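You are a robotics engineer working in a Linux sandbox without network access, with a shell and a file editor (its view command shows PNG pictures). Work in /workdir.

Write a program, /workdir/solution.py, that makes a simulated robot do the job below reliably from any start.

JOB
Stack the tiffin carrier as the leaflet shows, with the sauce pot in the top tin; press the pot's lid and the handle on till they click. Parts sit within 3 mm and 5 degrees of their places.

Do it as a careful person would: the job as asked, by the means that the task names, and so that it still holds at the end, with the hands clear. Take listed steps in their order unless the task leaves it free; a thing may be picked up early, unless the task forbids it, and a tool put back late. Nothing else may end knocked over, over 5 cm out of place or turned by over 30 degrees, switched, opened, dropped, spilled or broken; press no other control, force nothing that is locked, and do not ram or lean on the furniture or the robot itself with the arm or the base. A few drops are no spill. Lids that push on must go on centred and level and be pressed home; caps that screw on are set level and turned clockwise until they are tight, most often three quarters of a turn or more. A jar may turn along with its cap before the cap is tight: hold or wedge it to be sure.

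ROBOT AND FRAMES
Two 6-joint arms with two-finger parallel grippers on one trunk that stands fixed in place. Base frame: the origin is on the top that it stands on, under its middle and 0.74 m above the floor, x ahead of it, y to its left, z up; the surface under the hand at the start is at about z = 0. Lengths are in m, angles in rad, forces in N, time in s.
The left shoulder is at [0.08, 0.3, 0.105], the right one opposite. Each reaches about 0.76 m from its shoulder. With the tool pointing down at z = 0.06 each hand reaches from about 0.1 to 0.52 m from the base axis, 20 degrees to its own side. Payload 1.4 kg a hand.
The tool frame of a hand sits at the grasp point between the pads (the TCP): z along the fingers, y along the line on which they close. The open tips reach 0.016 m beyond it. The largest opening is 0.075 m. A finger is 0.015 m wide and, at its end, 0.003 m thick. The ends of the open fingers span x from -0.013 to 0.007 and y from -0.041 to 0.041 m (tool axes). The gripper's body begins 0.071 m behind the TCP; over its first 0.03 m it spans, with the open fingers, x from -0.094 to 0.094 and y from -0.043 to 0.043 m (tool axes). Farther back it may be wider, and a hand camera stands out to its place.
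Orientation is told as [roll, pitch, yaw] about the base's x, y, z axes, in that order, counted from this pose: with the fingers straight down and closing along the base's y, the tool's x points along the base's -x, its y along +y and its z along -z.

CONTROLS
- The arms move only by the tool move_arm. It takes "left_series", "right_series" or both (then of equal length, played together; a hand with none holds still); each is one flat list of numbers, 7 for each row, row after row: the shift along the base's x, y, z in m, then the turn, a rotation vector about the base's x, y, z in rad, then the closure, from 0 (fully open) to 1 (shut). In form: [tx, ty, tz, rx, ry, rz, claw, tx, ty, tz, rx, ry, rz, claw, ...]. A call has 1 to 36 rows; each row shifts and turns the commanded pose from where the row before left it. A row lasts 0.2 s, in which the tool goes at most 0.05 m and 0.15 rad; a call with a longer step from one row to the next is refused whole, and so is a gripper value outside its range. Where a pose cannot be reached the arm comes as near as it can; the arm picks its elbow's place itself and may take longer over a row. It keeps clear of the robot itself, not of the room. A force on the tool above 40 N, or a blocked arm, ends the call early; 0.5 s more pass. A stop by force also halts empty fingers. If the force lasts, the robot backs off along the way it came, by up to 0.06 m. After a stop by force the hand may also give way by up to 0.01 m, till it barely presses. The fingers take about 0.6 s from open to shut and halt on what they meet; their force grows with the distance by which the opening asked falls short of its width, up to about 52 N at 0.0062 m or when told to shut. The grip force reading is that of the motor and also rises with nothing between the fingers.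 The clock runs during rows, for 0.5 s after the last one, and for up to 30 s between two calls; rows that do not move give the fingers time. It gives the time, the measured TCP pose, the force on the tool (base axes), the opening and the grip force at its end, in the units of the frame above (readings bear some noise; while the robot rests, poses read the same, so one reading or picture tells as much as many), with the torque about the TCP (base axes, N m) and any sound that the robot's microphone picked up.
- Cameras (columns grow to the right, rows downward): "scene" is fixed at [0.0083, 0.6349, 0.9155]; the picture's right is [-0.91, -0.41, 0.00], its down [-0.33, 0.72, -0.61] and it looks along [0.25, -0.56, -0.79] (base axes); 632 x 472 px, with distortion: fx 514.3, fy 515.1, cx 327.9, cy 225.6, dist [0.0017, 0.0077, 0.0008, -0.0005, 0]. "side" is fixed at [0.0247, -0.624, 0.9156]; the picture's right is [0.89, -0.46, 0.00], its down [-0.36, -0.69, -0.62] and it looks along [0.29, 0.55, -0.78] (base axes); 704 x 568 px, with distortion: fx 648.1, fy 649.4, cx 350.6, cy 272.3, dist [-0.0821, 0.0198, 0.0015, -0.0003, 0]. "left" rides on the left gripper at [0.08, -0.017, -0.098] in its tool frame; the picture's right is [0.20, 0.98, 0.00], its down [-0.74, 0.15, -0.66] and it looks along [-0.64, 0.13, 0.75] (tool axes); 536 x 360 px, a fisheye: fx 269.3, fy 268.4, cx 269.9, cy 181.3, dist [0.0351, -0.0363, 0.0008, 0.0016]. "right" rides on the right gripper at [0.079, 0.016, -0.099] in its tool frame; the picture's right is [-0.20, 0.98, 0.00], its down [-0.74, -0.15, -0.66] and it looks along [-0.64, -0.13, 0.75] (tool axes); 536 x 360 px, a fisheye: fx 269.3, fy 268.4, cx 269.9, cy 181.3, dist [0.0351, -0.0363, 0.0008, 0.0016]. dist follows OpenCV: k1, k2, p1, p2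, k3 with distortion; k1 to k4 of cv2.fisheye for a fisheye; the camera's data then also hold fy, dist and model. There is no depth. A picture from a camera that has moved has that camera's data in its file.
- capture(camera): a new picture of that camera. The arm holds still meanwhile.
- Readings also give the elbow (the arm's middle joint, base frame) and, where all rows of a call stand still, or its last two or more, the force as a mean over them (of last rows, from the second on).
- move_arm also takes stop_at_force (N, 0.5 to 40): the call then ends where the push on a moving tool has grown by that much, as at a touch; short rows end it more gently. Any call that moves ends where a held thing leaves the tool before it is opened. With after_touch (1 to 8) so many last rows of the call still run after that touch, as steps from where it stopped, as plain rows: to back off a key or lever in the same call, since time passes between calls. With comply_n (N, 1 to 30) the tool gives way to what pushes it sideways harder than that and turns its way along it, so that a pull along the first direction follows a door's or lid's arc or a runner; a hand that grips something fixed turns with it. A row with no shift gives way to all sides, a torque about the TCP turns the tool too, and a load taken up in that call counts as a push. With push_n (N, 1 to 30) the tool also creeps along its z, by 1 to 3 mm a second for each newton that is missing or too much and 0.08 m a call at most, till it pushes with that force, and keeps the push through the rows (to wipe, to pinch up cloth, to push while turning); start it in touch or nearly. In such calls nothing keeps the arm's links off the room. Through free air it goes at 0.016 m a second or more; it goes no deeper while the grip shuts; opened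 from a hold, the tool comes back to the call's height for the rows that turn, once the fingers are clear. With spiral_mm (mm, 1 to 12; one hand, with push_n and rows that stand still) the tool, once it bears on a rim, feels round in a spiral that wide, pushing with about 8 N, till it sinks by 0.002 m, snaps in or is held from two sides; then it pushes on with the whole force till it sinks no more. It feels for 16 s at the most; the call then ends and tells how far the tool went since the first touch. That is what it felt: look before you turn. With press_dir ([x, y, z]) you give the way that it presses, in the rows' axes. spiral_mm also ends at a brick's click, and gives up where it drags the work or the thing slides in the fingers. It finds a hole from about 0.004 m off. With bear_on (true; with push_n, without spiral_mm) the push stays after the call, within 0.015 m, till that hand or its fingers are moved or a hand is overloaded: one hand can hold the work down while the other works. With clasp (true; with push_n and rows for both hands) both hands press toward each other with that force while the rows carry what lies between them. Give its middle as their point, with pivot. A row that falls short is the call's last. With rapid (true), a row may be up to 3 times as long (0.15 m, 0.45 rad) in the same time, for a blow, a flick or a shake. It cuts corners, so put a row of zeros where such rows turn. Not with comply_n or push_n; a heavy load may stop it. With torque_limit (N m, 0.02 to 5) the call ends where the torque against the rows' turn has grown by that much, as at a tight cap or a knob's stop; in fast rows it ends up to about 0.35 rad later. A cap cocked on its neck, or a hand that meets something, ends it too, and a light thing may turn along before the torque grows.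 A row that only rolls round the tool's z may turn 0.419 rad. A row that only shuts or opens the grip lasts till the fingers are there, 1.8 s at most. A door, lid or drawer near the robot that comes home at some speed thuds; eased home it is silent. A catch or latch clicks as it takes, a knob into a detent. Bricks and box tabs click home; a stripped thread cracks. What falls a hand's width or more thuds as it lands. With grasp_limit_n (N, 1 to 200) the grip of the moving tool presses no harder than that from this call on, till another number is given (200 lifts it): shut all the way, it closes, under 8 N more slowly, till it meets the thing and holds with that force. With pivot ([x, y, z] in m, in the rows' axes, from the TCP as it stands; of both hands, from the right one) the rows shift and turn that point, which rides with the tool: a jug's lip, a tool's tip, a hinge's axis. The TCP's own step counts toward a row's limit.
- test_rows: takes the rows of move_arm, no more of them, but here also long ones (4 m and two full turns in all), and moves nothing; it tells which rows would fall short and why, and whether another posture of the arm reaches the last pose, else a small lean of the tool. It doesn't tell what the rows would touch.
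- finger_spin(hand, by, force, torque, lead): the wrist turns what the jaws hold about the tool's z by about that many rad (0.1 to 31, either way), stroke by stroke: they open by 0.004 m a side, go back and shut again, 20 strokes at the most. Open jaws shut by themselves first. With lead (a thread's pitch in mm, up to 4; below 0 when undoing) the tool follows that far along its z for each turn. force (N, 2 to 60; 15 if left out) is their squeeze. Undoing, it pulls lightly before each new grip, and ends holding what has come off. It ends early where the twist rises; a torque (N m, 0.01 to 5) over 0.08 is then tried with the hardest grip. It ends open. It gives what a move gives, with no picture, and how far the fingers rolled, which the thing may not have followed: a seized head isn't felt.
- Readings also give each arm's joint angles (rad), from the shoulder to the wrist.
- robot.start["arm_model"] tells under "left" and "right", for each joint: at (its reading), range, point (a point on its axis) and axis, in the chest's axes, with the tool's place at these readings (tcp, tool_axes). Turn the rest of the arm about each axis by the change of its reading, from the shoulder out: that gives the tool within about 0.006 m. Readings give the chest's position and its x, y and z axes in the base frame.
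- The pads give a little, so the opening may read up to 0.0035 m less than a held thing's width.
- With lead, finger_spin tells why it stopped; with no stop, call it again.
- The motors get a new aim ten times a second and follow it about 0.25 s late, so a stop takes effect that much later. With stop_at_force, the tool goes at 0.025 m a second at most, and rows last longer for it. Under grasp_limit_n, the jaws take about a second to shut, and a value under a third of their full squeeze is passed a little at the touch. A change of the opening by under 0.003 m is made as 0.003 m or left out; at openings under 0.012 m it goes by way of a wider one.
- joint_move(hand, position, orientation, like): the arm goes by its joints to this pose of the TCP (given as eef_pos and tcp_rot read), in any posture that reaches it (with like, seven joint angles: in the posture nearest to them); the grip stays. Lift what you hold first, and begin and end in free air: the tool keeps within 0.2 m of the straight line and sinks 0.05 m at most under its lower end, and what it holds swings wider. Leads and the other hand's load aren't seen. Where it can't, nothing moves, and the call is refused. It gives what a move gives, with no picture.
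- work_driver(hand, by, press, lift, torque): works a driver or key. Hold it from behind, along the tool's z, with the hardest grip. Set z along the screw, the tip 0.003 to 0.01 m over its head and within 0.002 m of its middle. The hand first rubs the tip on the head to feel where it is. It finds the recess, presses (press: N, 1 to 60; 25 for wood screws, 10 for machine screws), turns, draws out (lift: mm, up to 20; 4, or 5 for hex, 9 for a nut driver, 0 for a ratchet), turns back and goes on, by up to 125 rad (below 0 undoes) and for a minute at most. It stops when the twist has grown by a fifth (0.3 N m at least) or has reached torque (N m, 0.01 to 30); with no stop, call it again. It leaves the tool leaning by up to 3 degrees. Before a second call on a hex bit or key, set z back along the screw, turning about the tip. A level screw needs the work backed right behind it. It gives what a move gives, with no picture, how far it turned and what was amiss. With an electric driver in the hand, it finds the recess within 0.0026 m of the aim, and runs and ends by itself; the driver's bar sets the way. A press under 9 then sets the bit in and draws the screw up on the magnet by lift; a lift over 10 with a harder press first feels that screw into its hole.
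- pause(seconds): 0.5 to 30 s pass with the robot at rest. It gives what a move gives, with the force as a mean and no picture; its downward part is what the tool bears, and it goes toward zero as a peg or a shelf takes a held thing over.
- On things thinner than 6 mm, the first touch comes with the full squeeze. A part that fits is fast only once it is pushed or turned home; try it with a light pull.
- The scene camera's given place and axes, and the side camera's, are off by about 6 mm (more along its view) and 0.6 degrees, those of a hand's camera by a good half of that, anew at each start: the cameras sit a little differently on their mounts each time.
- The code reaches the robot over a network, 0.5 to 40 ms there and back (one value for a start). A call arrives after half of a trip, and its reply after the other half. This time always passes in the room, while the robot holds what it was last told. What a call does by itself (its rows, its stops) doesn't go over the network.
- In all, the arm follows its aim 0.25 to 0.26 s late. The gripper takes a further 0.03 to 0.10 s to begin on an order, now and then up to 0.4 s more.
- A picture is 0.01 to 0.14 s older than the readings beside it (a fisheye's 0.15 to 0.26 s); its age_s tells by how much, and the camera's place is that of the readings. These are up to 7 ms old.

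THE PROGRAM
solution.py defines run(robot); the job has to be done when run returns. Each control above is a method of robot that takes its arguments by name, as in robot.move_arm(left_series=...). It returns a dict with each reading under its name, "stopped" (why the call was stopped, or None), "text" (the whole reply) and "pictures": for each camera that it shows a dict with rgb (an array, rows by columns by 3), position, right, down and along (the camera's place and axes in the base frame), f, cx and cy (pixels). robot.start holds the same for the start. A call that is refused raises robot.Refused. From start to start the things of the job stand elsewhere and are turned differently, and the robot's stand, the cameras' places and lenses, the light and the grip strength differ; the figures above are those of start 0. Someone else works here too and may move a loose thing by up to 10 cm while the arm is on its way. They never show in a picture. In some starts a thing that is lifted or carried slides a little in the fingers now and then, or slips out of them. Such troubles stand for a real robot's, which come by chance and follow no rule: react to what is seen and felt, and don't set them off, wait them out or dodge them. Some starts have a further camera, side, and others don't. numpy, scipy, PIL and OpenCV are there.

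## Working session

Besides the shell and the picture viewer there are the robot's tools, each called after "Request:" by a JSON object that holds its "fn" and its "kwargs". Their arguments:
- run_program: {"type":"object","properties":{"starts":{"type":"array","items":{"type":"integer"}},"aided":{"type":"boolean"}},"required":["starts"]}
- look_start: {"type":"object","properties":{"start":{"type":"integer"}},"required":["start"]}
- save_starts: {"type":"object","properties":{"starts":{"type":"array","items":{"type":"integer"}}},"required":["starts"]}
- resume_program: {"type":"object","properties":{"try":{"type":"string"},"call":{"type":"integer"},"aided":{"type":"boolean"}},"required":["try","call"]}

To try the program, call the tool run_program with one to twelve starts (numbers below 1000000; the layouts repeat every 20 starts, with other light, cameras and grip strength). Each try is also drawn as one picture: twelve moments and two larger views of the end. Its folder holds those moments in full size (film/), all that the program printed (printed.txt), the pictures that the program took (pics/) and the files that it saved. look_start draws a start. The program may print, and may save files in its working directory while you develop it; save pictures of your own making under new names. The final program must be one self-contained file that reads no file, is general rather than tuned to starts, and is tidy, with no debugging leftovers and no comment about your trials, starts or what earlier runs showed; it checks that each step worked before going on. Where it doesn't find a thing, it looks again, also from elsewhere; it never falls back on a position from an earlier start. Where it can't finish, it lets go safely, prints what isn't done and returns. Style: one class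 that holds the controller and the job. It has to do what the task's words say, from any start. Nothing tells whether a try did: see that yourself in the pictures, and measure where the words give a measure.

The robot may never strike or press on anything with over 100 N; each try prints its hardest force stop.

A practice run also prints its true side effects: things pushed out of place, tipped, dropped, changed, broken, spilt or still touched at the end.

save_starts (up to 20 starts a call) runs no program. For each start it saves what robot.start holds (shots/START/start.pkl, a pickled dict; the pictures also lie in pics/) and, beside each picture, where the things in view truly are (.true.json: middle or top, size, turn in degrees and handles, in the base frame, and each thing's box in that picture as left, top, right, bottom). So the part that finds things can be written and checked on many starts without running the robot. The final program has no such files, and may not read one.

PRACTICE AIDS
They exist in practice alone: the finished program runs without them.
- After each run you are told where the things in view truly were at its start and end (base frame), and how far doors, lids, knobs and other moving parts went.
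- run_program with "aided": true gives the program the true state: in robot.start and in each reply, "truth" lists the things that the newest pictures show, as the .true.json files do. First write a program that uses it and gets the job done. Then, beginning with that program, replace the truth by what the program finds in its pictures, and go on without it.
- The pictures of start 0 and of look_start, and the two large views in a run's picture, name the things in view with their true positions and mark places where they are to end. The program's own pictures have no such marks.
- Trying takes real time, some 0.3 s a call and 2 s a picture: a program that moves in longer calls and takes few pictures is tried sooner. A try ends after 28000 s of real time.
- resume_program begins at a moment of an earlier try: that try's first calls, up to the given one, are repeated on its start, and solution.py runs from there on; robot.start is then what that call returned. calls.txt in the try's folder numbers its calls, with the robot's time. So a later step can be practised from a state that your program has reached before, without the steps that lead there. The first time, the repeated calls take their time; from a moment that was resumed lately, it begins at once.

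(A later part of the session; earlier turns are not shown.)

Request:
{"fn": "run_program", "kwargs": {"starts": [0,159], "aided": true}}

```text
start 0: the program crashed; ended at 2536 s after 1405 calls; force stops 1, the hardest at 54 N; side effects: none; picture: runs/014_start0/film.png
truly, at the start (base frame, m): green tiffin tin middle [0.45, -0.392, 0.031], turned 4.0 degrees; yellow tiffin tin middle [0.196, 0.04, 0.031], turned 124.0 degrees; blue tiffin tin middle [0.214, -0.206, 0.031], turned 107.0 degrees; pink tiffin tin middle [0.494, 0.386, 0.03], turned -26.0 degrees; white sauce pot middle [0.314, 0.426, 0.02], turned 136.0 degrees; cream tiffin cover middle [0.42, 0.165, 0.022], turned -90.0 degrees; red pot lid middle [0.405, -0.259, 0.016], turned 136.0 degrees; tiffin handle middle [0.403, -0.16, 0.037], turned 0.0 degrees; tiffin frame middle [0.355, 0.0, 0.113], turned -90.0 degrees; grey drying board middle [0.335, 0.0, 0.004], turned -90.0 degrees; tiffin carrier leaflet middle [0.587, 0.0, 0.133], turned -90.0 degrees; label feeder middle [0.271, -0.65, 0.038], turned -90.0 degrees; delivery label middle [0.245, -0.65, 0.075], turned -90.0 degrees
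truly, at the end (base frame, m): green tiffin tin middle [0.356, 0.001, 0.035], turned 90.0 degrees; yellow tiffin tin middle [0.355, 0.001, 0.076], turned 90.0 degrees; blue tiffin tin middle [0.355, 0.0, 0.117], turned -90.0 degrees; pink tiffin tin middle [0.356, 0.001, 0.158], turned -90.0 degrees; white sauce pot middle [0.419, -0.038, 0.031], turned -156.0 degrees; cream tiffin cover middle [0.42, 0.165, 0.022], turned -90.0 degrees; red pot lid middle [0.427, -0.045, 0.033], turned 9.0 degrees; tiffin handle middle [0.403, -0.16, 0.037], turned 0.0 degrees; tiffin frame middle [0.355, 0.0, 0.113], turned -90.0 degrees; grey drying board middle [0.335, 0.0, 0.004], turned -90.0 degrees; delivery label middle [0.245, -0.65, 0.075], turned -90.0 degrees; label feeder middle [0.271, -0.65, 0.038], turned -90.0 degrees; prawn dumpling pack middle [0.075, -0.665, 0.02], turned -87.0 degrees
Traceback (most recent call last):
  File "solution.py", line 1801, in run
    for name in STEPS: J.stack(name)
                       ~~~~~~~^^^^^^
  File "solution.py", line 1717, in stack
    raise Trouble(reason)
<run_path>.Trouble: the lid part is not to be found

start 159: the program crashed; ended at 931 s after 589 calls; force stops 0; side effects: tiffin pot lid is still touched; picture: runs/014_start159/film.png
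truly, at the start (base frame, m): green tiffin tin middle [0.507, -0.254, 0.031], turned -4.0 degrees; yellow tiffin tin middle [0.219, 0.296, 0.029], turned 157.0 degrees; blue tiffin tin middle [0.212, -0.039, 0.028], turned 94.0 degrees; pink tiffin tin middle [0.478, 0.494, 0.031], turned 142.0 degrees; white sauce pot middle [0.331, 0.482, 0.022], turned 141.0 degrees; cream tiffin cover middle [0.47, 0.265, 0.022], turned -90.0 degrees; red pot lid middle [0.342, -0.314, 0.016], turned -3.0 degrees; tiffin handle middle [0.423, -0.088, 0.019], turned 111.0 degrees; tiffin frame middle [0.405, 0.1, 0.113], turned -90.0 degrees; grey drying board middle [0.385, 0.1, 0.004], turned -90.0 degrees; label feeder middle [0.321, -0.55, 0.038], turned -90.0 degrees; delivery label middle [0.295, -0.55, 0.075], turned -90.0 degrees; tiffin carrier leaflet middle [0.637, 0.1, 0.133], turned -90.0 degrees; prawn dumpling pack middle [0.125, -0.565, 0.02], turned -87.0 degrees; idler roller middle [0.395, 0.392, -0.315], turned 0.0 degrees; drive roller middle [0.465, 0.381, -0.315], turned 0.0 degrees
truly, at the end (base frame, m): green tiffin tin middle [0.406, 0.101, 0.035], turned 90.0 degrees; yellow tiffin tin middle [0.406, 0.1, 0.076], turned 90.0 degrees; blue tiffin tin middle [0.406, 0.101, 0.117], turned 90.0 degrees; pink tiffin tin middle [0.405, 0.101, 0.158], turned 89.0 degrees; white sauce pot middle [0.404, 0.101, 0.156], turned 88.0 degrees; cream tiffin cover middle [0.47, 0.265, 0.022], turned -90.0 degrees; red pot lid middle [0.342, -0.315, 0.066], turned -2.0 degrees; tiffin handle middle [0.423, -0.088, 0.019], turned 111.0 degrees; delivery label middle [0.295, -0.55, 0.075], turned -90.0 degrees; label feeder middle [0.321, -0.55, 0.038], turned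 -90.0 degrees; tiffin frame middle [0.405, 0.1, 0.113], turned -90.0 degrees; grey drying board middle [0.385, 0.1, 0.004], turned -90.0 degrees; prawn dumpling pack middle [0.125, -0.565, 0.02], turned -87.0 degrees; chicken dumpling pack middle [0.025, -0.565, 0.02], turned -87.0 degrees; brown carton left top flap middle [0.212, -0.74, 0.008], turned to 0.0 degrees (shut 90.0, open 0.0); red dip tub middle [0.33, -0.76, 0.02], turned -90.0 degrees
truly, parts that move: brown carton left top flap turns from 90 (shut) to 0 (open) degrees: 0 at the start, 0 to 0 on the way, 0 at the end
Traceback (most recent call last):
  File "solution.py", line 1801, in run
    for name in STEPS: J.stack(name)
                       ~~~~~~~^^^^^^
  File "solution.py", line 1717, in stack
    raise Trouble(reason)
<run_path>.Trouble: the lid part is not seen in the hand
```

```bash
cd /workdir && sed -n '/DONE pink/,$p' runs/014_start0/log.txt | grep -v -e route -e 'creep' -e 'frame sup' -e 'blue sup' | cut -c1-170 | sed 's/  */ /g' | head -120; grep -e TROUBLE -e DONE -e OBS runs/014_start0/log.txt | cut -c1-110
```

```text
[498|802] DONE pink ([0.355, 0.001, 0.158], -90.0, 0, [0.135, 0.18])
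[498|802] FIND pot
[508|815] PIC 109 left
[508|815] pot sup 0.66 sh 0.80 sur 7 e[-6.7 -2.7 -1.1] t23/22
[508|815] GRASP pot left take 0.94 both 0.47 lean 25
[513|819] PIC 110 left
[513|819] pot sup 0.76 sh 0.81 sur 19 e[-7. -2.5 -1.4] t23/22
[516|822] PIC 111 left
[516|822] pot sup 0.64 sh 0.80 sur 10 e[-6.8 -2.5 -1.6] t23/22
[526|833] GAP 0.0414 force 19 [-0.5 -0.6 0. ]
[530|840] PIC 112 left
[530|840] pot sup 0.60 sh 0.67 sur 2 e[-6.7 -2.1 -2.2] t22/22
[533|851] OBS ['right', 'left']
[537|866] PIC 113 right
[537|866] pot sup 0.69 sh 0.66 sur 30 e[-7. 0.8 -3.4] t4/1
[537|866] pink sup 0.81 sh 0.55 sur 2 e[-4.4 -2.4 -0.1] y0.7 t0/0
[538|868] PIC 114 left
[538|868] pink sup 0.91 sh 0.44 sur 3 e[-4.6 -2.7 -0.1] y0.6 t0/0
[543|879] PIC 115 right
[543|879] pot sup 0.66 sh 0.68 sur 5 e[-6.2 2.1 -5.4] t2/5
[543|879] pink sup 0.85 sh 0.54 sur 1 e[-4.8 -2.9 0.1] y0.7 t1/0
[544|881] PIC 116 left
[544|881] pink sup 0.70 sh 0.41 sur 11 e[-4.7 -2.7 0. ] y0.7 t1/0
[544|881] off pot h50: 2.2 -1.5 t2.0 [ 0.1 0.8 -0.3] ([0.354, -0.004, 0.206], -16.0, 5) ([0.355, 0.0, 0.113], -90.0)
[547|885] PIC 117 right
[547|885] pot sup 0.66 sh 0.66 sur 3 e[-6.6 1.2 -4.1] t0/4
[547|885] pink sup 0.79 sh 0.53 sur 1 e[-4.7 -2.7 0.1] y0.7 t1/0
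[548|887] PIC 118 left
[548|887] pink sup 0.73 sh 0.42 sur 3 e[-4.7 -2.7 0.1] y0.8 t1/0
[548|887] off pot h50: 0.5 -2.1 t0.4 [ 0.1 -0.1 -0.7] ([0.357, -0.002, 0.205], -15.0, 4) ([0.355, 0.0, 0.113], -90.0)
[555|898] PIC 119 right
[555|898] pot sup 0.79 sh 0.46 sur 30 e[-6.4 1.1 -6.5] t6/4
[555|898] pink sup 0.71 sh 0.44 sur 1 e[-4.7 -2.7 0.1] y0.8 t1/0
[556|899] PIC 120 left
[556|900] pot sup 0.60 sh 0.67 sur 19 e[-4.6 -2.5 -1.6] t4/4
[556|900] pink sup 0.83 sh 0.53 sur 21 e[-4.8 -2.5 0.1] y0.8 t1/0
[556|900] off pot h16: 4.2 3.6 t4.0 [ 0. 0.1 -0.3] ([0.357, -0.002, 0.174], -15.0, 4) ([0.355, 0.0, 0.113], -90.0)
[559|905] PIC 121 right
[559|905] pot sup 0.81 sh 0.63 sur 21 e[-6. -1.7 -1.2] t1/1
[559|905] pink sup 0.77 sh 0.46 sur 2 e[-4.8 -2.5 0.1] y0.8 t1/0
[560|907] PIC 122 left
[560|907] pot sup 0.68 sh 0.67 sur 9 e[-6.1 -1.8 -1.2] t1/1
[560|907] pink sup 0.82 sh 0.54 sur 18 e[-4.9 -2.4 0.1] y0.8 t1/0
[560|907] off pot h16: 2.6 0.9 t0.4 [ 0.2 -0.1 -0.1] ([0.353, 0.0, 0.171], -15.0, 1) ([0.355, 0.0, 0.113], -90.0)
[563|910] PIC 123 right
[563|910] pot sup 0.75 sh 0.65 sur 1 e[-4.9 -2.9 -0.2] t0/0
[563|910] pink sup 0.78 sh 0.47 sur 2 e[-4.9 -2.4 0.1] y0.8 t1/0
[564|912] PIC 124 left
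[564|912] pot sup 0.69 sh 0.67 sur 5 e[-5. -2.9 -0.1] t0/0
[564|912] pink sup 0.86 sh 0.54 sur 2 e[-4.9 -2.4 0.2] y0.8 t1/0
[564|912] off pot h16: 0.7 0.1 t0.3 [ 0.1 -0.7 0.5] ([0.355, 0.001, 0.17], -15.0, 0) ([0.355, 0.0, 0.113], -90.0)
[573|933] PIC 125 right
[573|933] pot sup 0.67 sh 0.66 sur 1 e[-4.5 -3.4 -0.9] t1/1
[573|933] pink sup 0.77 sh 0.45 sur 2 e[-5.6 -2.6 1.2] y0.8 t1/0
[574|935] PIC 126 left
[574|936] pot sup 0.68 sh 0.52 sur 47 e[-1.3 -7.1 -3.5] t2/1
[574|936] pink sup 0.80 sh 0.51 sur 1 e[-5.7 -2.5 1.2] y0.8 t1/0
[574|936] off pot h0: 5.8 -1.0 t1.6 [-0.1 -0.3 3. ] ([0.355, 0.002, 0.156], -16.0, 1) ([0.355, 0.0, 0.113], -90.0)
[574|936] TROUBLE the pot part does not go down into its place
[574|936] off pot h0: 5.8 -1.0 t1.6 [-0.1 -0.3 3. ] ([0.355, 0.002, 0.156], -16.0, 1) ([0.355, 0.0, 0.113], -90.0)
[586|959] PIC 127 left
[586|960] pot sup 0.63 sh 0.66 sur 5 e[-1.6 -5.9 -2.9] t1/2
[589|965] PIC 128 right
[589|966] pot sup 0.79 sh 0.34 sur 36 e[-4. -4.5 -0.3] t4/2
[589|966] pink sup 0.75 sh 0.54 sur 5 e[-4.5 -2.6 0.1] y0.6 t1/0
[589|966] green sup 0.67 sh 0.31 sur 8 e[-4.7 -2.7 -0.8] y0.4 t0/0
[589|966] handle sup 0.78 sh 0.78 sur 4 e[-3.6 -2.2 -0.6] y0.3 t0/0
[592|981] OBS ['right', 'left']
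[595|985] PIC 129 right
[595|985] pink sup 0.78 sh 0.71 sur 20 e[-4.4 -2.8 0.5] y0.5 t1/0
[595|985] pot sup 0.72 sh 0.65 sur 54 e[-7.2 -2.6 -3.3] t9/5
[596|986] PIC 130 left
[596|987] pot sup 0.63 sh 0.66 sur 208 e[-3.6 -4.9 -2.2] t5/5
[596|987] pink sup 0.88 sh 0.45 sur 1 e[-4.4 -2.8 0.4] y0.6 t1/0
[601|996] PIC 131 right
[601|997] pot sup 0.74 sh 0.70 sur 6 e[-4.6 -3.3 -0.5] t0/1
[601|997] pink sup 0.74 sh 0.66 sur 45 e[-3. -5. 0.6] y1.3 t1/0
[602|998] PIC 132 left
[602|998] pot sup 0.66 sh 0.67 sur 4 e[-4.6 -3.3 -0.6] t1/1
[602|998] pink sup 0.77 sh 0.51 sur 22 e[-3.6 -4.3 0.6] y1.1 t0/0
[602|998] off pot h50: 2.8 2.2 t1.1 [-0.6 1.2 -0.5] ([0.352, 0.001, 0.207], -11.0, 1) ([0.355, 0.0, 0.113], -90.0)
[605|1003] PIC 133 right
[605|1003] pot FAIL e[-3.8 -4.6 -0.2] t1/2
[605|1003] pink sup 0.74 sh 0.66 sur 3 e[-3.4 -4.5 0.6] y1.2 t0/0
[606|1004] PIC 134 left
[606|1004] pot sup 0.64 sh 0.66 sur 2 e[-3.6 -4.8 -0.3] t1/2
[606|1005] pink sup 0.77 sh 0.44 sur 3 e[-3.3 -4.5 0.4] y1.1 t0/0
[606|1005] off pot h50: 0.4 0.3 t0.4 [ 0. 0.4 -0.9] ([0.355, 0.002, 0.205], -21.0, 2) ([0.355, 0.0, 0.113], -90.0)
[615|1019] PIC 135 right
[615|1020] pot sup 0.83 sh 0.60 sur 20 e[-3. -2.6 0.1] t1/1
[615|1020] pink sup 0.78 sh 0.68 sur 3 e[-3.2 -4.8 0.4] y1.1 t0/0
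[616|1021] PIC 136 left
[616|1021] pot sup 0.70 sh 0.67 sur 11 e[-3.1 -2.6 0. ] t1/1
[616|1021] pink sup 0.81 sh 0.49 sur 44 e[-3.2 -2.7 0.7] y1.1 t0/0
[616|1021] off pot h16: 2.6 0.5 t1.1 [ 1.1 -0.3 -0.2] ([0.356, 0.001, 0.171], -22.0, 1) ([0.355, 0.0, 0.113], -90.0)
[621|1028] PIC 137 right
[621|1028] pot sup 0.77 sh 0.60 sur 9 e[-2.5 -3.4 -0.3] t1/2
[621|1028] pink sup 0.78 sh 0.67 sur 15 e[-3.1 -4.5 0.1] y1.0 t0/0
[622|1029] PIC 138 left
[622|1030] pot sup 0.65 sh 0.66 sur 6 e[-1.9 -4.7 -0. ] t0/2
[622|1030] pink sup 0.85 sh 0.52 sur 28 e[-3. -3.6 0.7] y0.9 t1/0
[622|1030] off pot h16: 0.4 -0.2 t0.3 [ 0. -0.1 -0.2] ([0.354, 0.003, 0.171], -18.0, 2) ([0.355, 0.0, 0.113], -90.0)
[631|1051] PIC 139 right
[631|1051] pink sup 0.71 sh 0.68 sur 4 e[-2.8 -5.2 1.4] y1.2 t1/0
[632|1052] PIC 140 left
[632|1053] pot sup 0.76 sh 0.50 sur 12 e[-2.7 -5.7 -1.6] t1/0
[632|1053] pink sup 0.73 sh 0.45 sur 2 e[-3. -4.9 1.2] y1.2 t1/0
[632|1053] off pot h0: 1.1 0.9 t1.2 [0. 0. 2.1] ([0.355, 0.002, 0.156], -18.0, 0) ([0.355, 0.0, 0.113], -90.0)
[637|1060] PIC 141 right
[637|1061] pink sup 0.77 sh 0.66 sur 5 e[-3.6 -4.1 -0.2] y1.1 t1/0
[638|1062] PIC 142 left
[638|1062] pot sup 0.73 sh 0.74 sur 9 e[-5.2 -2.7 1. ] t0/0
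[638|1062] pink sup 0.82 sh 0.50 sur 4 e[-3. -4.7 -0.3] y0.9 t0/0
[638|1062] off pot h0: 3.6 3.7 t0.5 ([0.355, 0.002, 0.156], -18.0, 0) ([0.355, 0.0, 0.113], -90.0)
[638|1062] FIND pot
[646|1074] PIC 143 right
[646|1074] pot sup 0.87 sh 0.82 sur 1 e[-5. -3. 0.9] t0/0
[646|1074] pink sup 0.85 sh 0.60 sur 27 e[-4.1 -2.8 -0.1] y0.7 t1/0
[646|1074] cover sup 0.94 sh 0.76 sur 2 e[-4.9 -2.4 -0.4] t0/0
[646|1074] off pot h0: 1.4 3.6 t0.4 ([0.355, 0.002, 0.156], -18.0, 0) ([0.355, 0.0, 0.113], -90.0)
[97|134] OBS ['left', 'right']
[162|224] DONE green ([0.355, 0.001, 0.035], 90.0, 0, [0.012, 0.057])
[202|274] OBS ['left', 'right']
[270|365] DONE yellow ([0.355, 0.001, 0.076], 90.0, 0, [0.053, 0.098])
[304|415] OBS ['left', 'right']
[366|539] DONE blue ([0.355, 0.0, 0.117], -90.0, 0, [0.094, 0.139])
[404|588] OBS ['right', 'left']
[435|666] TROUBLE the pink part does not go down into its place
[455|726] OBS ['right', 'left']
[498|802] DONE pink ([0.355, 0.001, 0.158], -90.0, 0, [0.135, 0.18])
[533|851] OBS ['right', 'left']
[574|936] TROUBLE the pot part does not go down into its place
[592|981] OBS ['right', 'left']
[686|1140] OBS ['right', 'left']
[776|1281] DONE pot ([0.356, 0.002, 0.156], 4.0, 0, [0.142, 0.169])
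[810|1328] OBS ['left', 'right']
[885|1527] TROUBLE the lid part is not seen at the stack
[961|1635] TROUBLE the lid part is not to be found
[1046|1763] TROUBLE the lid part is not to be found
[1118|1882] TROUBLE the lid part is not to be found
[1180|1979] TROUBLE the lid part is not to be found
[1253|2105] TROUBLE the lid part is not to be found
[1326|2226] TROUBLE the lid part is not to be found
[1405|2350] TROUBLE the lid part is not to be found
```

```bash
cd /workdir && sed -n '/DONE pot/,/not seen at the stack/p' runs/014_start0/log.txt | grep -v -e route -e 'creep' -e 'frame sup' -e 'blue sup' -e 'pink sup' | cut -c1-230 | sed 's/  */ /g; s/\[[0-9]*|[0-9]*\] PIC/PIC/' | tail -52; sed -n '/DONE pot/,$p' runs/014_start159/log.txt | grep -v -e route -e creep | cut -c1-130 | sed 's/  */ /g' | head -24
```

```text
PIC 174 right
[816|1347] lid sup 0.88 sh 0.67 sur 1 e[-2.3 -4.8 -0.6] t1/1
PIC 175 left
[825|1362] lid sup 0.86 sh 0.64 sur 6 e[-1.2 -4.1 -0.8] t0/1
[825|1362] pot sup 0.82 sh 0.55 sur 0 e[-2.2 -4.2 -1.6] t1/0
PIC 176 right
[826|1364] lid sup 0.94 sh 0.71 sur 3 e[-1. -4.1 -0.6] t0/1
[826|1364] pot sup 0.81 sh 0.57 sur 5 e[-2.1 -4.2 -1.4] t1/0
[826|1364] off lid h35: 1.0 1.2 t0.4 [ 0. 0.1 -1.4] ([0.356, 0.002, 0.201], 175.0, 1) ([0.355, 0.0, 0.113], -90.0)
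PIC 177 left
[839|1380] lid sup 0.85 sh 0.65 sur 5 e[-3. -2.9 -0.2] t0/1
PIC 178 right
[840|1381] lid sup 0.96 sh 0.69 sur 5 e[-3. -3. -0.2] t0/1
[840|1381] pot sup 0.70 sh 0.34 sur 5 e[-3.1 -3.8 -1.1] t1/0
[840|1381] off lid h16: 0.9 2.5 t0.5 [-0.2 -0.5 -0.5] ([0.356, 0.0, 0.183], 175.0, 1) ([0.355, 0.0, 0.113], -90.0)
PIC 179 left
PIC 180 right
[855|1427] lid sup 0.94 sh 0.65 sur 7 e[-2.4 -2. -1.3] t1/1
[855|1427] off lid h4: 0.6 -1.0 t1.1 [ 0.2 -1. 2.4] ([0.355, 0.0, 0.168], 175.0, 1) ([0.355, 0.0, 0.113], -90.0)
[857|1436] push [ 0.4 0.2 8. -0.1 -0. 0. ] [347.4 -5.6 178.4] [0.8 0.47 1.06 1.31 0. 0.03] set()
[858|1442] ! move_arm {'heard': 'snap'}
[859|1444] push [ 0.2 -0.3 11.1 -0. -0.1 0. ] [347.1 -6.4 176.3] [0.8 0.5 1.08 1.34 0. 0.03] set()
[861|1452] push [-0.5 -0.2 16.8 0. -0.1 -0. ] [346.8 -7.2 175.1] [0.8 0.53 1.1 1.37 0.01 0.03] set()
[863|1461] push [-0.2 -0.4 20.7 0.1 -0.1 0. ] [345.5 -7.8 172.3] [0.8 0.55 1.12 1.4 0.01 0.03] set()
[865|1470] push [ 0.3 0.2 24. 0.1 -0.2 -0. ] [344.5 -7.2 165.2] [0.8 0.58 1.14 1.43 0. 0.04] set()
[867|1481] push [ 0.4 0.4 29.9 0.1 -0.2 -0. ] [344.6 -7.2 162.4] [0.8 0.61 1.17 1.44 0. 0.04] set()
[868|1488] ! move_arm {'stopped': 'stopped in row 7 (right hand): the force on the tool passed its limit at 54 N (the readings are from after the stop); the commanded pose is now the measured one', 'stops so far': '1, the harde
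[869|1493] ! pause {'stops so far': '1, the hardest at 54 N'}
[869|1493] push [ 0.3 0.4 2.6 -0.1 -0. 0. ] [348.4 -5.4 163.7] [0.8 0.64 1.19 1.45 0. 0.04] set()
[870|1505] ! move_arm {'stops so far': '1, the hardest at 54 N'}
[871|1506] ! pause {'stops so far': '1, the hardest at 54 N'}
[872|1508] ! pause {'stops so far': '1, the hardest at 54 N'}
[872|1508] push [-0.3 -0. -0.7 -0. -0. 0. ] [389.8 39.3 245.3] [0.8 0.45 1.03 1.28 0. 0.03] set()
[872|1508] PRESS set()
PIC 181 left
[873|1508] pot FAIL e[-47.1 -48.7 -86.2] t1/26
PIC 182 right
[874|1510] lid sup 0.88 sh 0.66 sur 31 e[-2.2 -1.1 0.2] t28/26
[875|1513] ! move_arm {'heard': 'thud', 'stops so far': '1, the hardest at 54 N'}
[876|1516] ! pause {'stops so far': '1, the hardest at 54 N'}
[877|1521] ! move_arm {'stops so far': '1, the hardest at 54 N'}
[878|1522] ! pause {'stops so far': '1, the hardest at 54 N'}
[879|1523] ! pause {'stops so far': '1, the hardest at 54 N'}
[880|1523] ! pause {'stops so far': '1, the hardest at 54 N'}
[881|1524] ! move_arm {'stops so far': '1, the hardest at 54 N'}
[882|1524] ! pause {'stops so far': '1, the hardest at 54 N'}
[883|1525] ! pause {'stops so far': '1, the hardest at 54 N'}
PIC 183 left
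[884|1526] pot FAIL e[-66.2 36.5 123.8] t1/81
PIC 184 right
[885|1527] lid FAIL e[-32.2 87.9 218.2] t28/81
[885|1527] TROUBLE the lid part is not seen at the stack
[551|845] DONE pot ([0.404, 0.101, 0.156], 88.0, 0, [0.142, 0.169])
[551|845] FIND lid
[556|852] PIC 117 right
[556|852] lid sup 0.95 sh 1.00 sur 5 e[ -1.6 -11.5 -2.8] t1/0
[556|853] GRASP lid right take 0.98 both 0.32 lean 40
[561|857] PIC 118 right
[561|857] lid sup 0.97 sh 1.00 sur 12 e[ -1.7 -11.3 -2.8] t1/0
[566|861] PIC 119 right
[566|861] lid sup 0.95 sh 1.00 sur 17 e[ -1.5 -11.4 -2.7] t1/0
[579|874] GAP 0.0478 force 23 [1.1 0.5 0.1]
[582|880] PIC 120 right
[582|880] lid FAIL e[-1.2 -9.3 -2. ] t1/1
[582|880] lid FAIL e[-1.2 -9.3 -2. ] t1/1
[582|880] TROUBLE the lid part is not seen in the hand
[583|880] PIC 121 right
[583|880] lid FAIL e[-1.2 -9.3 -2. ] t1/1
[583|881] lid FAIL e[-1.2 -9.3 -2. ] t1/1
[583|881] TROUBLE the lid part is not seen in the hand
[584|881] PIC 122 right
[584|881] lid FAIL e[-1.2 -9.3 -2. ] t1/1
[584|881] lid FAIL e[-1.2 -9.3 -2. ] t1/1
[584|881] TROUBLE the lid part is not seen in the hand
[585|882] PIC 123 right
[585|882] lid FAIL e[-1.2 -9.3 -2. ] t1/1
```

```bash
cd /workdir && ls && wc -l src/* && cat build.sh && cat src/a_geo.py
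```

```text
base.py
build.sh
cal.py
cam.py
crop.py
dbg.py
e1.py
e2.py
e3.py
ed.py
em.py
ev.pkl
ev.py
evs.py
job.py
kin.py
leaf.py
mont.py
off.py
otest.py
pics
prof.py
ptest.py
rp.py
runs
shots
solution.py
src
start0
t.py
tab.py
v
x1.py
x2.py
  442 src/a_geo.py
  413 src/b_see.py
  155 src/c_find.py
  225 src/d_plan.py
  112 src/e_move.py
  128 src/f_look.py
  242 src/g_job.py
 1717 total
#!/bin/bash
# build.sh [debug modules]: joins the sources
cd /workdir; cat src/[a-z]_*.py > job.py; cat job.py "$@" > solution.py
"""Stacks the tiffin carrier: four tins, sauce pot, pot lid, cover and handle.

Outlines of the parts are fitted to the camera pictures. One Kalman filter holds the poses of
the parts together with the errors of the arms and cameras, so every look also calibrates.
Poses are 4 x 4 matrices; a part's own frame lies in the middle of its underside.
"""
import contextlib
import functools
import itertools

import cv2
import numpy as np
from scipy.spatial import ConvexHull
from scipy.spatial.transform import Rotation

MM = 0.001
DEG = np.pi / 180
UP = np.array([0.0, 0.0, 1.0])


# ---------------------------------------------------------------- poses (all take batches)

def pose(step):
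    """The pose for a shift and a rotation vector."""
    step = np.asarray(step, float)
    out = shift(step[..., :3])
    turns = Rotation.from_rotvec(step[..., 3:].reshape(-1, 3)).as_matrix()
    out[..., :3, :3] = turns.reshape(step.shape[:-1] + (3, 3))
    return out


def step_of(T):
    """The shift and the rotation vector of a pose."""
    turn = Rotation.from_matrix(T[..., :3, :3].reshape(-1, 3, 3)).as_rotvec()
    return np.concatenate([T[..., :3, 3], turn.reshape(T.shape[:-2] + (3,))], -1)


def shift(by):
    by = np.asarray(by, float)
    out = np.zeros(by.shape[:-1] + (4, 4)) + np.eye(4)
    out[..., :3, 3] = by
    return out


def spin(axis, angle):
    i, j = {'x': (1, 2), 'y': (2, 0), 'z': (0, 1)}[axis]
    out = np.zeros(np.shape(angle) + (4, 4)) + np.eye(4)
    out[..., i, i] = out[..., j, j] = np.cos(angle)
    out[..., j, i] = np.sin(angle)
    out[..., i, j] = -out[..., j, i]
    return out


def inv(T):
    return np.linalg.inv(T)


def turned(T, vectors):
    return vectors @ np.swapaxes(T[..., :3, :3], -1, -2)


def placed(T, points):
    return turned(T, points) + T[..., None, :3, 3]


def unit(v):
    return v / (np.linalg.norm(v, axis=-1, keepdims=True) + 1e-12)


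def gap_between(A, B):
    """The shift and the turn, in base axes, that take pose A to pose B."""
    return np.concatenate([B[..., :3, 3] - A[..., :3, 3], step_of(B @ inv(A))[..., 3:]], -1)


def moved(T, step):
    """Pose T shifted and turned about its own origin, in base axes."""
    step = np.asarray(step, float)
    out = pose(step) @ T
    out[..., :3, 3] = T[..., :3, 3] + step[..., :3]
    return out


def tilt_of(T):
    return np.arccos(np.clip(T[..., 2, 2], -1, 1))


def yaw_of(T):
    return np.arctan2(T[..., 1, 0], T[..., 0, 0])


def spread(across, upward, tilt, yaw):
    """A covariance from standard deviations in mm and degrees."""
    return np.diag(np.square([across * MM, across * MM, upward * MM,
                              tilt * DEG, tilt * DEG, yaw * DEG]))


# ---------------------------------------------------------------- arms and cameras

SIDE = {'left': 1, 'right': -1}
OTHER = {'left': 'right', 'right': 'left'}
UPPER_ARM, FOREARM, FOREARM_BEND, WRIST = 0.264, 0.2522, 0.2402, 0.074
TCP_FROM_WRIST = np.array([0.044, 0.0, 0.1663])
JOINT_LOW = np.array([-2.58, -1.536, 0.44, -1.536, -1.536, -2.059])
JOINT_HIGH = np.array([2.58, 2.059, 3.054, 1.536, 1.536, 2.059])
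STIFFNESS = np.array([62, 70, 62, 8.5, 8.5, 8.5])
FINGERS_DOWN = spin('y', np.pi)
OPEN = 0.075


def arm_root(hand):
    return np.array([0.06, 0.3 * SIDE[hand], 0.105])


def arm_links(hand, q):
    """Poses of upper arm, forearm, wrist and tool for joint angles q."""
    upper = shift(arm_root(hand)) @ spin('z', q[..., 0]) @ shift([0.02, 0, 0]) @ spin('y', q[..., 1])
    fore = upper @ shift(UP * UPPER_ARM) @ spin('y', q[..., 2] - FOREARM_BEND)
    wrist = fore @ shift(UP * FOREARM) @ spin('y', q[..., 3] + FOREARM_BEND) @ shift(UP * WRIST)
    return upper, fore, wrist, wrist @ spin('x', q[..., 4]) @ spin('z', q[..., 5]) @ shift(TCP_FROM_WRIST)


def tool_at(hand, q):
    return arm_links(hand, q)[3]


def joints_for(hand, T):
    """Joint angles for a tool pose; out of reach they lie beyond the elbow's range."""
    w = T[..., :3, 3] - T[..., :3, :3] @ TCP_FROM_WRIST - arm_root(hand)
    swing = np.arctan2(w[..., 1], w[..., 0])
    M = spin('z', -swing) @ T
    pitch = (np.arctan2(M[..., 0, 2], M[..., 2, 2]) + 0.5) % (2 * np.pi) - 0.5
    r = np.hypot(w[..., 0], w[..., 1]) - 0.02 - WRIST * np.sin(pitch)
    z = w[..., 2] - WRIST * np.cos(pitch)
    c = (r * r + z * z - UPPER_ARM ** 2 - FOREARM ** 2) / (2 * UPPER_ARM * FOREARM)
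    bend = np.arccos(np.clip(c, -1, 1))
    shoulder = np.arctan2(r, z) - np.arctan2(FOREARM * np.sin(bend), UPPER_ARM + FOREARM * np.cos(bend))
    elbow = bend + FOREARM_BEND
    return np.stack([swing, shoulder, elbow, pitch - shoulder - elbow,
                     -np.arcsin(np.clip(M[..., 1, 2], -1, 1)),
                     np.arctan2(M[..., 1, 0], M[..., 1, 1])], -1)


def joint_room(q):
    """How far the nearest joint is from its stop; the wrist's yaw keeps off its singular ends."""
    room = np.minimum(q - JOINT_LOW, JOINT_HIGH - q)
    return (room - [0, 0, 0, 0, 0.2, 0]).min(-1)


def lead_for(hand, q, wrench):
    """By how much the soft joints' aims must lead for the tool to bear this force and torque."""
    q = q[..., None, :]
    return -(gap_between(tool_at(hand, q), tool_at(hand, q + 1e-5 * np.eye(6))) / 1e-5) @ wrench / STIFFNESS


def travel_of(change):
    """Roughly how far a change of the joint angles moves the arm."""
    return np.linalg.norm(change * [0.45, 0.45, 0.35, 0.25, 0.18, 0.12], axis=-1)


def pixels(lens, points):
    """Where points, given in a camera's axes, fall in its picture."""
    x, y, z = np.moveaxis(points, -1, 0)
    k = lens['dist']
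    if lens['model'] == 'fisheye':
        r = np.hypot(x, y) + 1e-12
        angle = np.minimum(np.arctan2(r, z), 1.3)
        a2 = angle * angle
        scale = angle * (1 + a2 * (k[0] + a2 * (k[1] + a2 * (k[2] + a2 * k[3])))) / r
        u, v = x * scale, y * scale
    else:
        z = np.maximum(z, np.hypot(x, y) / 1.3 + 1e-9)
        x, y = x / z, y / z
        r2 = x * x + y * y
        scale = 1 + r2 * (k[0] + r2 * (k[1] + r2 * k[4]))
        u = x * scale + 2 * k[2] * x * y + k[3] * (r2 + 2 * x * x)
        v = y * scale + k[2] * (r2 + 2 * y * y) + 2 * k[3] * x * y
    return np.stack([lens['f'] * u + lens['cx'], lens['fy'] * v + lens['cy']], -1)


def in_picture(lens, uv, border=4):
    rows, columns = lens['rgb'].shape[:2]
    inside = ((uv >= border) & (uv < np.array([columns, rows]) - 1 - border)).all(-1)
    if lens['model'] == 'fisheye':
        inside &= np.hypot(uv[..., 0] - lens['cx'], uv[..., 1] - lens['cy']) < lens['f'] - border
    return inside


def camera_pose(lens):
    T = shift(lens['position'])
    T[:3, :3] = Rotation.from_matrix(np.array([lens['right'], lens['down'], lens['along']]).T).as_matrix()
    return T


# ---------------------------------------------------------------- shapes (sizes in mm)

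def circle(count):
    a = np.linspace(0, 2 * np.pi, count, endpoint=False)
    return np.stack([np.cos(a), np.sin(a), 0 * a], 1)


def solid(corners):
    """A convex body as the planes that bound it."""
    planes = ConvexHull(np.array(corners, float) * MM).equations
    return planes[np.unique(planes.round(5), axis=0, return_index=True)[1]]


def box(xs, ys, zs):
    return solid(list(itertools.product(xs, ys, zs)))


def drum(radius, low, high, x=0):
    return solid([p * radius + [x, 0, z] for p in circle(16 if radius > 12 else 8) for z in (low, high)])


def depth_outside(planes, points):
    return (points @ planes[:, :3].T + planes[:, 3]).max(-1)


def hides(planes, eye, points, grow):
    """Whether a convex body, grown by so much, lies between the eye and each point."""
    start = planes[:, :3] @ eye + planes[:, 3] - grow
    slope = (points - eye) @ planes[:, :3].T + 1e-12
    crossing = -start / slope
    enter = np.where(slope < 0, crossing, 0).max(-1).clip(0)
    return enter < np.where(slope > 0, crossing, 1).min(-1).clip(None, 1)


def edge(points, tangents, outward, cue, tube=0.0, faces=None, show='always'):
    """Samples of an edge. With tube, the two flanks of a round bar along it are meant; with
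    faces, it shows only as a 'contour', or only as a 'crease', between those two normals."""
    return dict(points=points * MM, tangents=tangents, outward=outward, cue=cue,
                tube=np.reshape(tube, (-1, 1)) * MM, faces=faces, show=show,
                pitch=np.linalg.norm(points[1] - points[0]) * MM)


def hoop(radius, z, cue='any', x=0, show='always', face=1, tube=0.0):
    out = circle(int(np.clip(1.6 * radius + 8, 12, 80)))
    return edge(out * radius + [x, 0, z], np.cross(UP, out), out, cue, tube, (out, UP * face), show)


def bar(start, end, radius, cue='any', end_radius=None):
    start, end = np.array(start, float), np.array(end, float)
    count = int(np.clip(np.linalg.norm(end - start) / 3.5, 3, 44))
    t = (np.arange(count)[:, None] + 0.5) / count
    along = np.tile(unit(end - start), (count, 1))
    tube = radius + t * ((end_radius or radius) - radius)
    return edge(start + t * (end - start), along, np.cross(along, unit(np.ones(3))), cue, tube)


def can(radius, low, high, cue, x=0, crease='any'):
    """The outline of an upright cylinder."""
    return [hoop(radius, low, cue, x, 'contour', -1), hoop(radius, high, cue, x, 'contour'),
            bar([x, 0, low], [x, 0, high], radius, cue)] + (
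                [hoop(radius, high, crease, x, 'crease')] if crease else [])


def outline(edges, eye):
    """Points, tangents, outward directions, cues and spacings of edges, as seen from the eye."""
    found = []
    for e in edges:
        points, sight = e['points'], unit(eye - e['points'])
        flanks = [(points, e['outward'], e['cue'])]
        keep = np.ones(len(points), bool)
        if e['tube'].any():
            side = unit(np.cross(e['tangents'], sight))
            flanks = [(points + sign * side * e['tube'], sign * side, e['cue']) for sign in (1, -1)]
            keep = np.abs((e['tangents'] * sight).sum(1)) < 0.97
        elif e['show'] != 'always':
            first, second = [(normal * sight).sum(1) > 0 for normal in e['faces']]
            keep = first != second if e['show'] == 'contour' else first & second
            flanks = [(points, e['faces'][0] + e['faces'][1], e['cue'])]
        for at, outward, cue in flanks:
            count = keep.sum()
            found.append((at[keep], e['tangents'][keep], outward[keep],
                          np.full(count, cue, object), np.full(count, e['pitch'])))
    return [np.concatenate(column) for column in zip(*found)]


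def reach_of(seen, cov):
    """By how many pixels edge samples may be off, when their part's pose is as unsure as cov."""
    return np.sqrt(((seen['slope'] @ cov) * seen['slope']).sum(1).mean())


def studs(*rings):
    """Points round circles (radius, z, x), which stand for a carried part's skin."""
    return np.vstack([circle(max(6, int(r / 1.7))) * r + [x, 0, z] for r, z, x in rings]) * MM


def top_patch(radius, z):
    return (circle(6) * radius + [0, 0, z]) * MM


def wall_patch(radius, *heights):
    return np.vstack([circle(24)[[-3, -2, -1, 0, 1, 2, 3]] * radius + [0, 0, z] for z in heights]) * MM


ROD_X, ROD_TOP, BOARD = 68, 209 * MM, 8 * MM
ENDS = (-ROD_X, ROD_X)
TINS = ('green', 'yellow', 'blue', 'pink')
# Hue in degrees, its tolerance, and the least and most chroma of each paint.
PAINTS = {'green': (159, 22, 0.22, 2), 'yellow': (81, 11, 0.5, 2), 'blue': (243, 20, 0.3, 2),
          'pink': (16, 15, 0.16, 0.5), 'red': (39, 11, 0.45, 2), 'wood': (59, 10, 0.22, 0.7),
          'cream': (76, 16, 0.1, 0.3), 'white': (0, 180, 0, 0.22)}


def guides(height):
    """The mouths of the two holes that take the rods."""
    return np.array([[x, 0, height] for x in ENDS]) * MM


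def tin_shape(colour):
    eyelets = [e for x in ENDS for e in can(9.5, 28, 36, 'any', x) + [hoop(3.8, 36, 'any', x)]]
    body = [hoop(53.6, 43.3, 'dark on ' + colour, tube=1.8), bar([0, 0, 6], [0, 0, 41], 55, colour),
            hoop(54.8, 3.8, colour, 0, 'contour', -1)]
    return dict(edges=body + eyelets, body=body, marks=eyelets, turn=np.pi, guides=guides(28),
                solids=[drum(55, 2, 44)] + [drum(9.5, 28, 36, x) for x in ENDS],
                skin=studs((53, 0, 0), (55, 22, 0), (55, 45, 0), *[(9.5, 30, x) for x in ENDS]),
                patches={colour: wall_patch(55, 12, 22)})


def handle_shape():
    edges = [bar([-30, 0, 48], [30, 0, 48], 8.9, 'wood')]
    edges += [bar([-55, y, 3], [55, y, 3], 0) for y in (-13, 13)]
    for s in (-1, 1):
        wire = [[44 * s, 0, 48], [55 * s, 0, 48], [63 * s, 0, 43], [68 * s, 0, 33], [68 * s, 0, 17]]
        edges += [bar(a, b, 2.7) for a, b in zip(wire, wire[1:])] + can(9.5, 0, 16, 'any', ROD_X * s)
        edges += [bar([30 * s, 0, 48], [43 * s, 0, 48], 8.9, 'wood', 5.8)]
    wood = solid([[x, 9 * c, 48 + 9 * s] for x in (-40, 40) for c, s, _ in circle(8)])
    return dict(edges=edges, turn=np.pi, guides=guides(0),
                solids=[wood, box((-57, 57), (-13, 13), (0, 3))] + [drum(9.5, 0, 16, x) for x in ENDS],
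                bulk=[box((-77, 77), (-11, 11), (0, 55))],
                skin=studs(*[(11, z, x) for x in range(-68, 69, 17) for z in (0, 50)]),
                patches={'wood': np.array([[x, 0, 48] for x in (-25, -12, 0, 12, 25)]) * MM})


def frame_shape():
    disc = [hoop(56, 3.4)]
    rods = [bar([x, 0, 8], [x, 0, 203], 2.9) for x in ENDS]
    tips = [bar([x, 0, 203], [x, 0, 209], 2.9, 'any', 1.2) for x in ENDS]
    tabs = [bar([58 * s, y, 3.4], [77 * s, y, 3.4], 0) for s in (-1, 1) for y in (-10, 10)]
    return dict(edges=disc + rods + tips + tabs, body=disc, marks=rods + tips, turn=np.pi,
                solids=[drum(3, 0, 209, x) for x in ENDS] + [drum(56, 0, 3)])


def leaflet_shape():
    corners = [[0, -210, 0], [0, 210, 0], [150, 210, 260], [150, -210, 260]]
    edges = [bar(corners[i], corners[i - 1], 0) for i in range(4)]
    return dict(edges=edges, turn=2 * np.pi, solids=[solid(corners + [[193, y, 0] for y in (-210, 210)])])


SHAPES = {colour: tin_shape(colour) for colour in TINS}
SHAPES.update(
    handle=handle_shape(), frame=frame_shape(), leaflet=leaflet_shape(),
    pot=dict(edges=[hoop(18, 27), hoop(20.8, 26.7), hoop(22.6, 16.3), hoop(18, 23, 'red'),
                    bar([0, 0, 4], [0, 0, 16], 22.5), hoop(22, 2.5, 'any', 0, 'contour', -1)],
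             solids=[drum(22.5, 1, 16), drum(20.5, 16, 27)], hollow=(18, 27, 23),
             skin=studs((22, 0, 0), (22, 27, 0)), patches={'red': top_patch(6, 23), 'white': wall_patch(22.5, 7, 13)}),
    lid=dict(edges=can(24.4, 0, 14.2, 'red', crease=None), solids=[drum(24.4, 0, 15)],
             skin=studs((24.5, 0, 0), (24.5, 16, 0)), patches={'red': top_patch(17, 15)}),
    cover=dict(edges=[hoop(55, 6.6, 'cream', 0, 'contour'), hoop(55, 5, 'cream', 0, 'contour', -1),
                      bar([0, 0, 11], [0, 0, 25], 11.5, 'dark'), hoop(11.5, 26, 'dark', 0, 'contour')],
               solids=[drum(55, 3, 7), drum(11.5, 7, 28)],
               skin=studs((55, 0, 0), (11, 28, 0)), patches={'cream': top_patch(36, 7), 'dark': top_patch(6, 28)}))
# The share of its outline that has to lie on edges for a part to count as found.
PROOF = dict(dict.fromkeys(TINS, 0.68), cover=0.88, lid=0.83, pot=0.7, handle=0.62, frame=0.72, leaflet=0.9)
SHAPES['pink']['hollow'] = (51, 44, 5)


@functools.lru_cache
def hand_solids(gap):
    """Fingers, rail and motor of a gripper with this opening, in its tool frame."""
    blade = [(7, 0, 16), (-9, 0, 16), (7, 3, 16), (-9, 3, 16), (12, 0, -68), (12, 32, -68), (12, 32, -54),
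             (-55, 0, -45), (-55, 0, -68), (-55, 32, -68)]
    heel = [(-50, 0, -42), (-50, 0, -76), (-50, 32, -76), (-94, 0, -57), (-94, 0, -76), (-94, 32, -76)]
    fingers = [solid([(x, s * (y + gap / MM / 2), z) for x, y, z in piece])
               for s in (-1, 1) for piece in (blade, heel)]
    return fingers + [box((-94, 12), (-49, 49), (-98, -65)), drum(31, -215, -95, -44)]


def hand_balls(hand, gap):
    """Balls (x, y, z, radius) that cover a gripper and its camera, in its tool frame."""
    finger = [(2, 1, 12, 4), (-6, 1, 12, 4), (2, 2, 2, 6), (-9, 2, 2, 6), (3, 3, -10, 7), (-14, 3, -10, 7),
              (3, 6, -24, 9), (-22, 6, -24, 9), (0, 10, -40, 12), (-20, 10, -40, 12), (-40, 8, -40, 11),
              (0, 18, -60, 16), (-28, 18, -60, 16), (-56, 16, -62, 16), (-82, 14, -68, 15)]
    balls = [(x, s * (y + gap / MM / 2), z, r) for s in (-1, 1) for x, y, z, r in finger]
    balls += [(x, y, -82, 20) for x in (-78, -53, -28, -4) for y in (-32, 0, 32)]
    balls += [(-44, 0, z, 33) for z in (-115, -145, -175, -200)] + [(-82, 0, -108, 20)]
    balls += [(x, -0.18 * x * SIDE[hand], -127, 14) for x in (0, 20, 40, 60)]
    return np.array(balls + [(88, -18 * SIDE[hand], -118, 25)]) * MM


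# Balls that cover upper arm, forearm and wrist, each in its link's frame.
LINK_BALLS = [np.array([(0, 0, z, 50) for z in (0, 66, 132, 198, 264)]) * MM,
              np.array([(-45, 0, 30, 48), (-40, 0, 90, 40), (-25, 0, 145, 38), (-12, 0, 200, 38),
                        (0, 0, 252, 45)]) * MM,
              np.array([(-72, 0, 0, 46), (-35, 0, -45, 40)]) * MM]

FINGER_BALLS, HAND_BALLS = 30, len(hand_balls('left', 0))
BLADE_BALLS = [i for i in range(FINGER_BALLS) if i % 15 < 8]
# The camera pole, the wall, and the ends of the top, where other things may stand.
FIXTURES = [drum(60, 0, 150), drum(35, 0, 900), box((740, 900), (-900, 900), (0, 900))]
TALL_THINGS = box((300, 800), (-360, 460), (0, 280))


# ---------------------------------------------------------------- grasps and places

def grasp_family(spots, pad, leans, heel_down=25):
    """Tool poses that put the pads' point at depth pad on each spot and close along its y.
    The fingers' wide heels may lean downward only by so many degrees."""
    return np.array([spot @ spin('z', flip) @ spin('y', lean * DEG) @ FINGERS_DOWN @ shift([MM, 0, -pad * MM])
                     for spot in spots for flip in (0, np.pi)
                     for lean in [-lean for lean in leans] + [lean for lean in leans if lean <= heel_down]])


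def upright_grasps(height, pad):
    return grasp_family([shift(UP * height * MM)], pad, range(10, 51, 5))


def like_turns(name):
    """The turns about its own z that leave a part as it is."""
    return spin('z', np.arange(0, 2 * np.pi - 1e-6, SHAPES[name].get('turn', 10 * DEG)))


RIM_SPOTS = [spin('z', a * DEG) @ shift([53.6 * MM, 0, 39.5 * MM]) @ spin('z', np.pi / 2) for a in range(30, 151, 5)]
WOOD_SPOTS = [shift(UP * 48 * MM) @ spin('x', roll * DEG) for roll in range(-110, 111, 10)]
# For each part, in the leaflet's order: what it sits on and how high, how far above that it is
# brought in and lined up, its width between the fingers, the squeeze (N) and its grasps.
STEPS = {colour: dict(on='frame', height=4 + 41 * i, hover=184 - 41 * i, entry=184 - 41 * i, width=4, squeeze=200,
                      grasps=grasp_family(RIM_SPOTS, 11, range(24, 46, 3), 0)) for i, colour in enumerate(TINS)}
STEPS.update(
    pot=dict(on='pink', height=4.5, hover=50, entry=16, width=42, squeeze=20, grasps=upright_grasps(21, 11)),
    lid=dict(on='pot', height=15, hover=35, entry=16, width=48, squeeze=25, grasps=upright_grasps(11, 12), click=4),
    cover=dict(on='pink', height=42, hover=13, entry=9, width=23, squeeze=40, grasps=upright_grasps(20, 11)),
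    handle=dict(on='frame', height=199, hover=18, entry=15, width=18, squeeze=200, click=4,
                grasps=grasp_family(WOOD_SPOTS, 12, range(5, 56, 10), 45)))
TAKING_ROOM, LEAVING_ROOM = 14, 9
HARDEST_PRESS = 33
PARK = np.array([0.0, -0.75, 2.0, 1.25, 0.0, 0.0])


class Trouble(Exception):
    """A step did not work out."""
```

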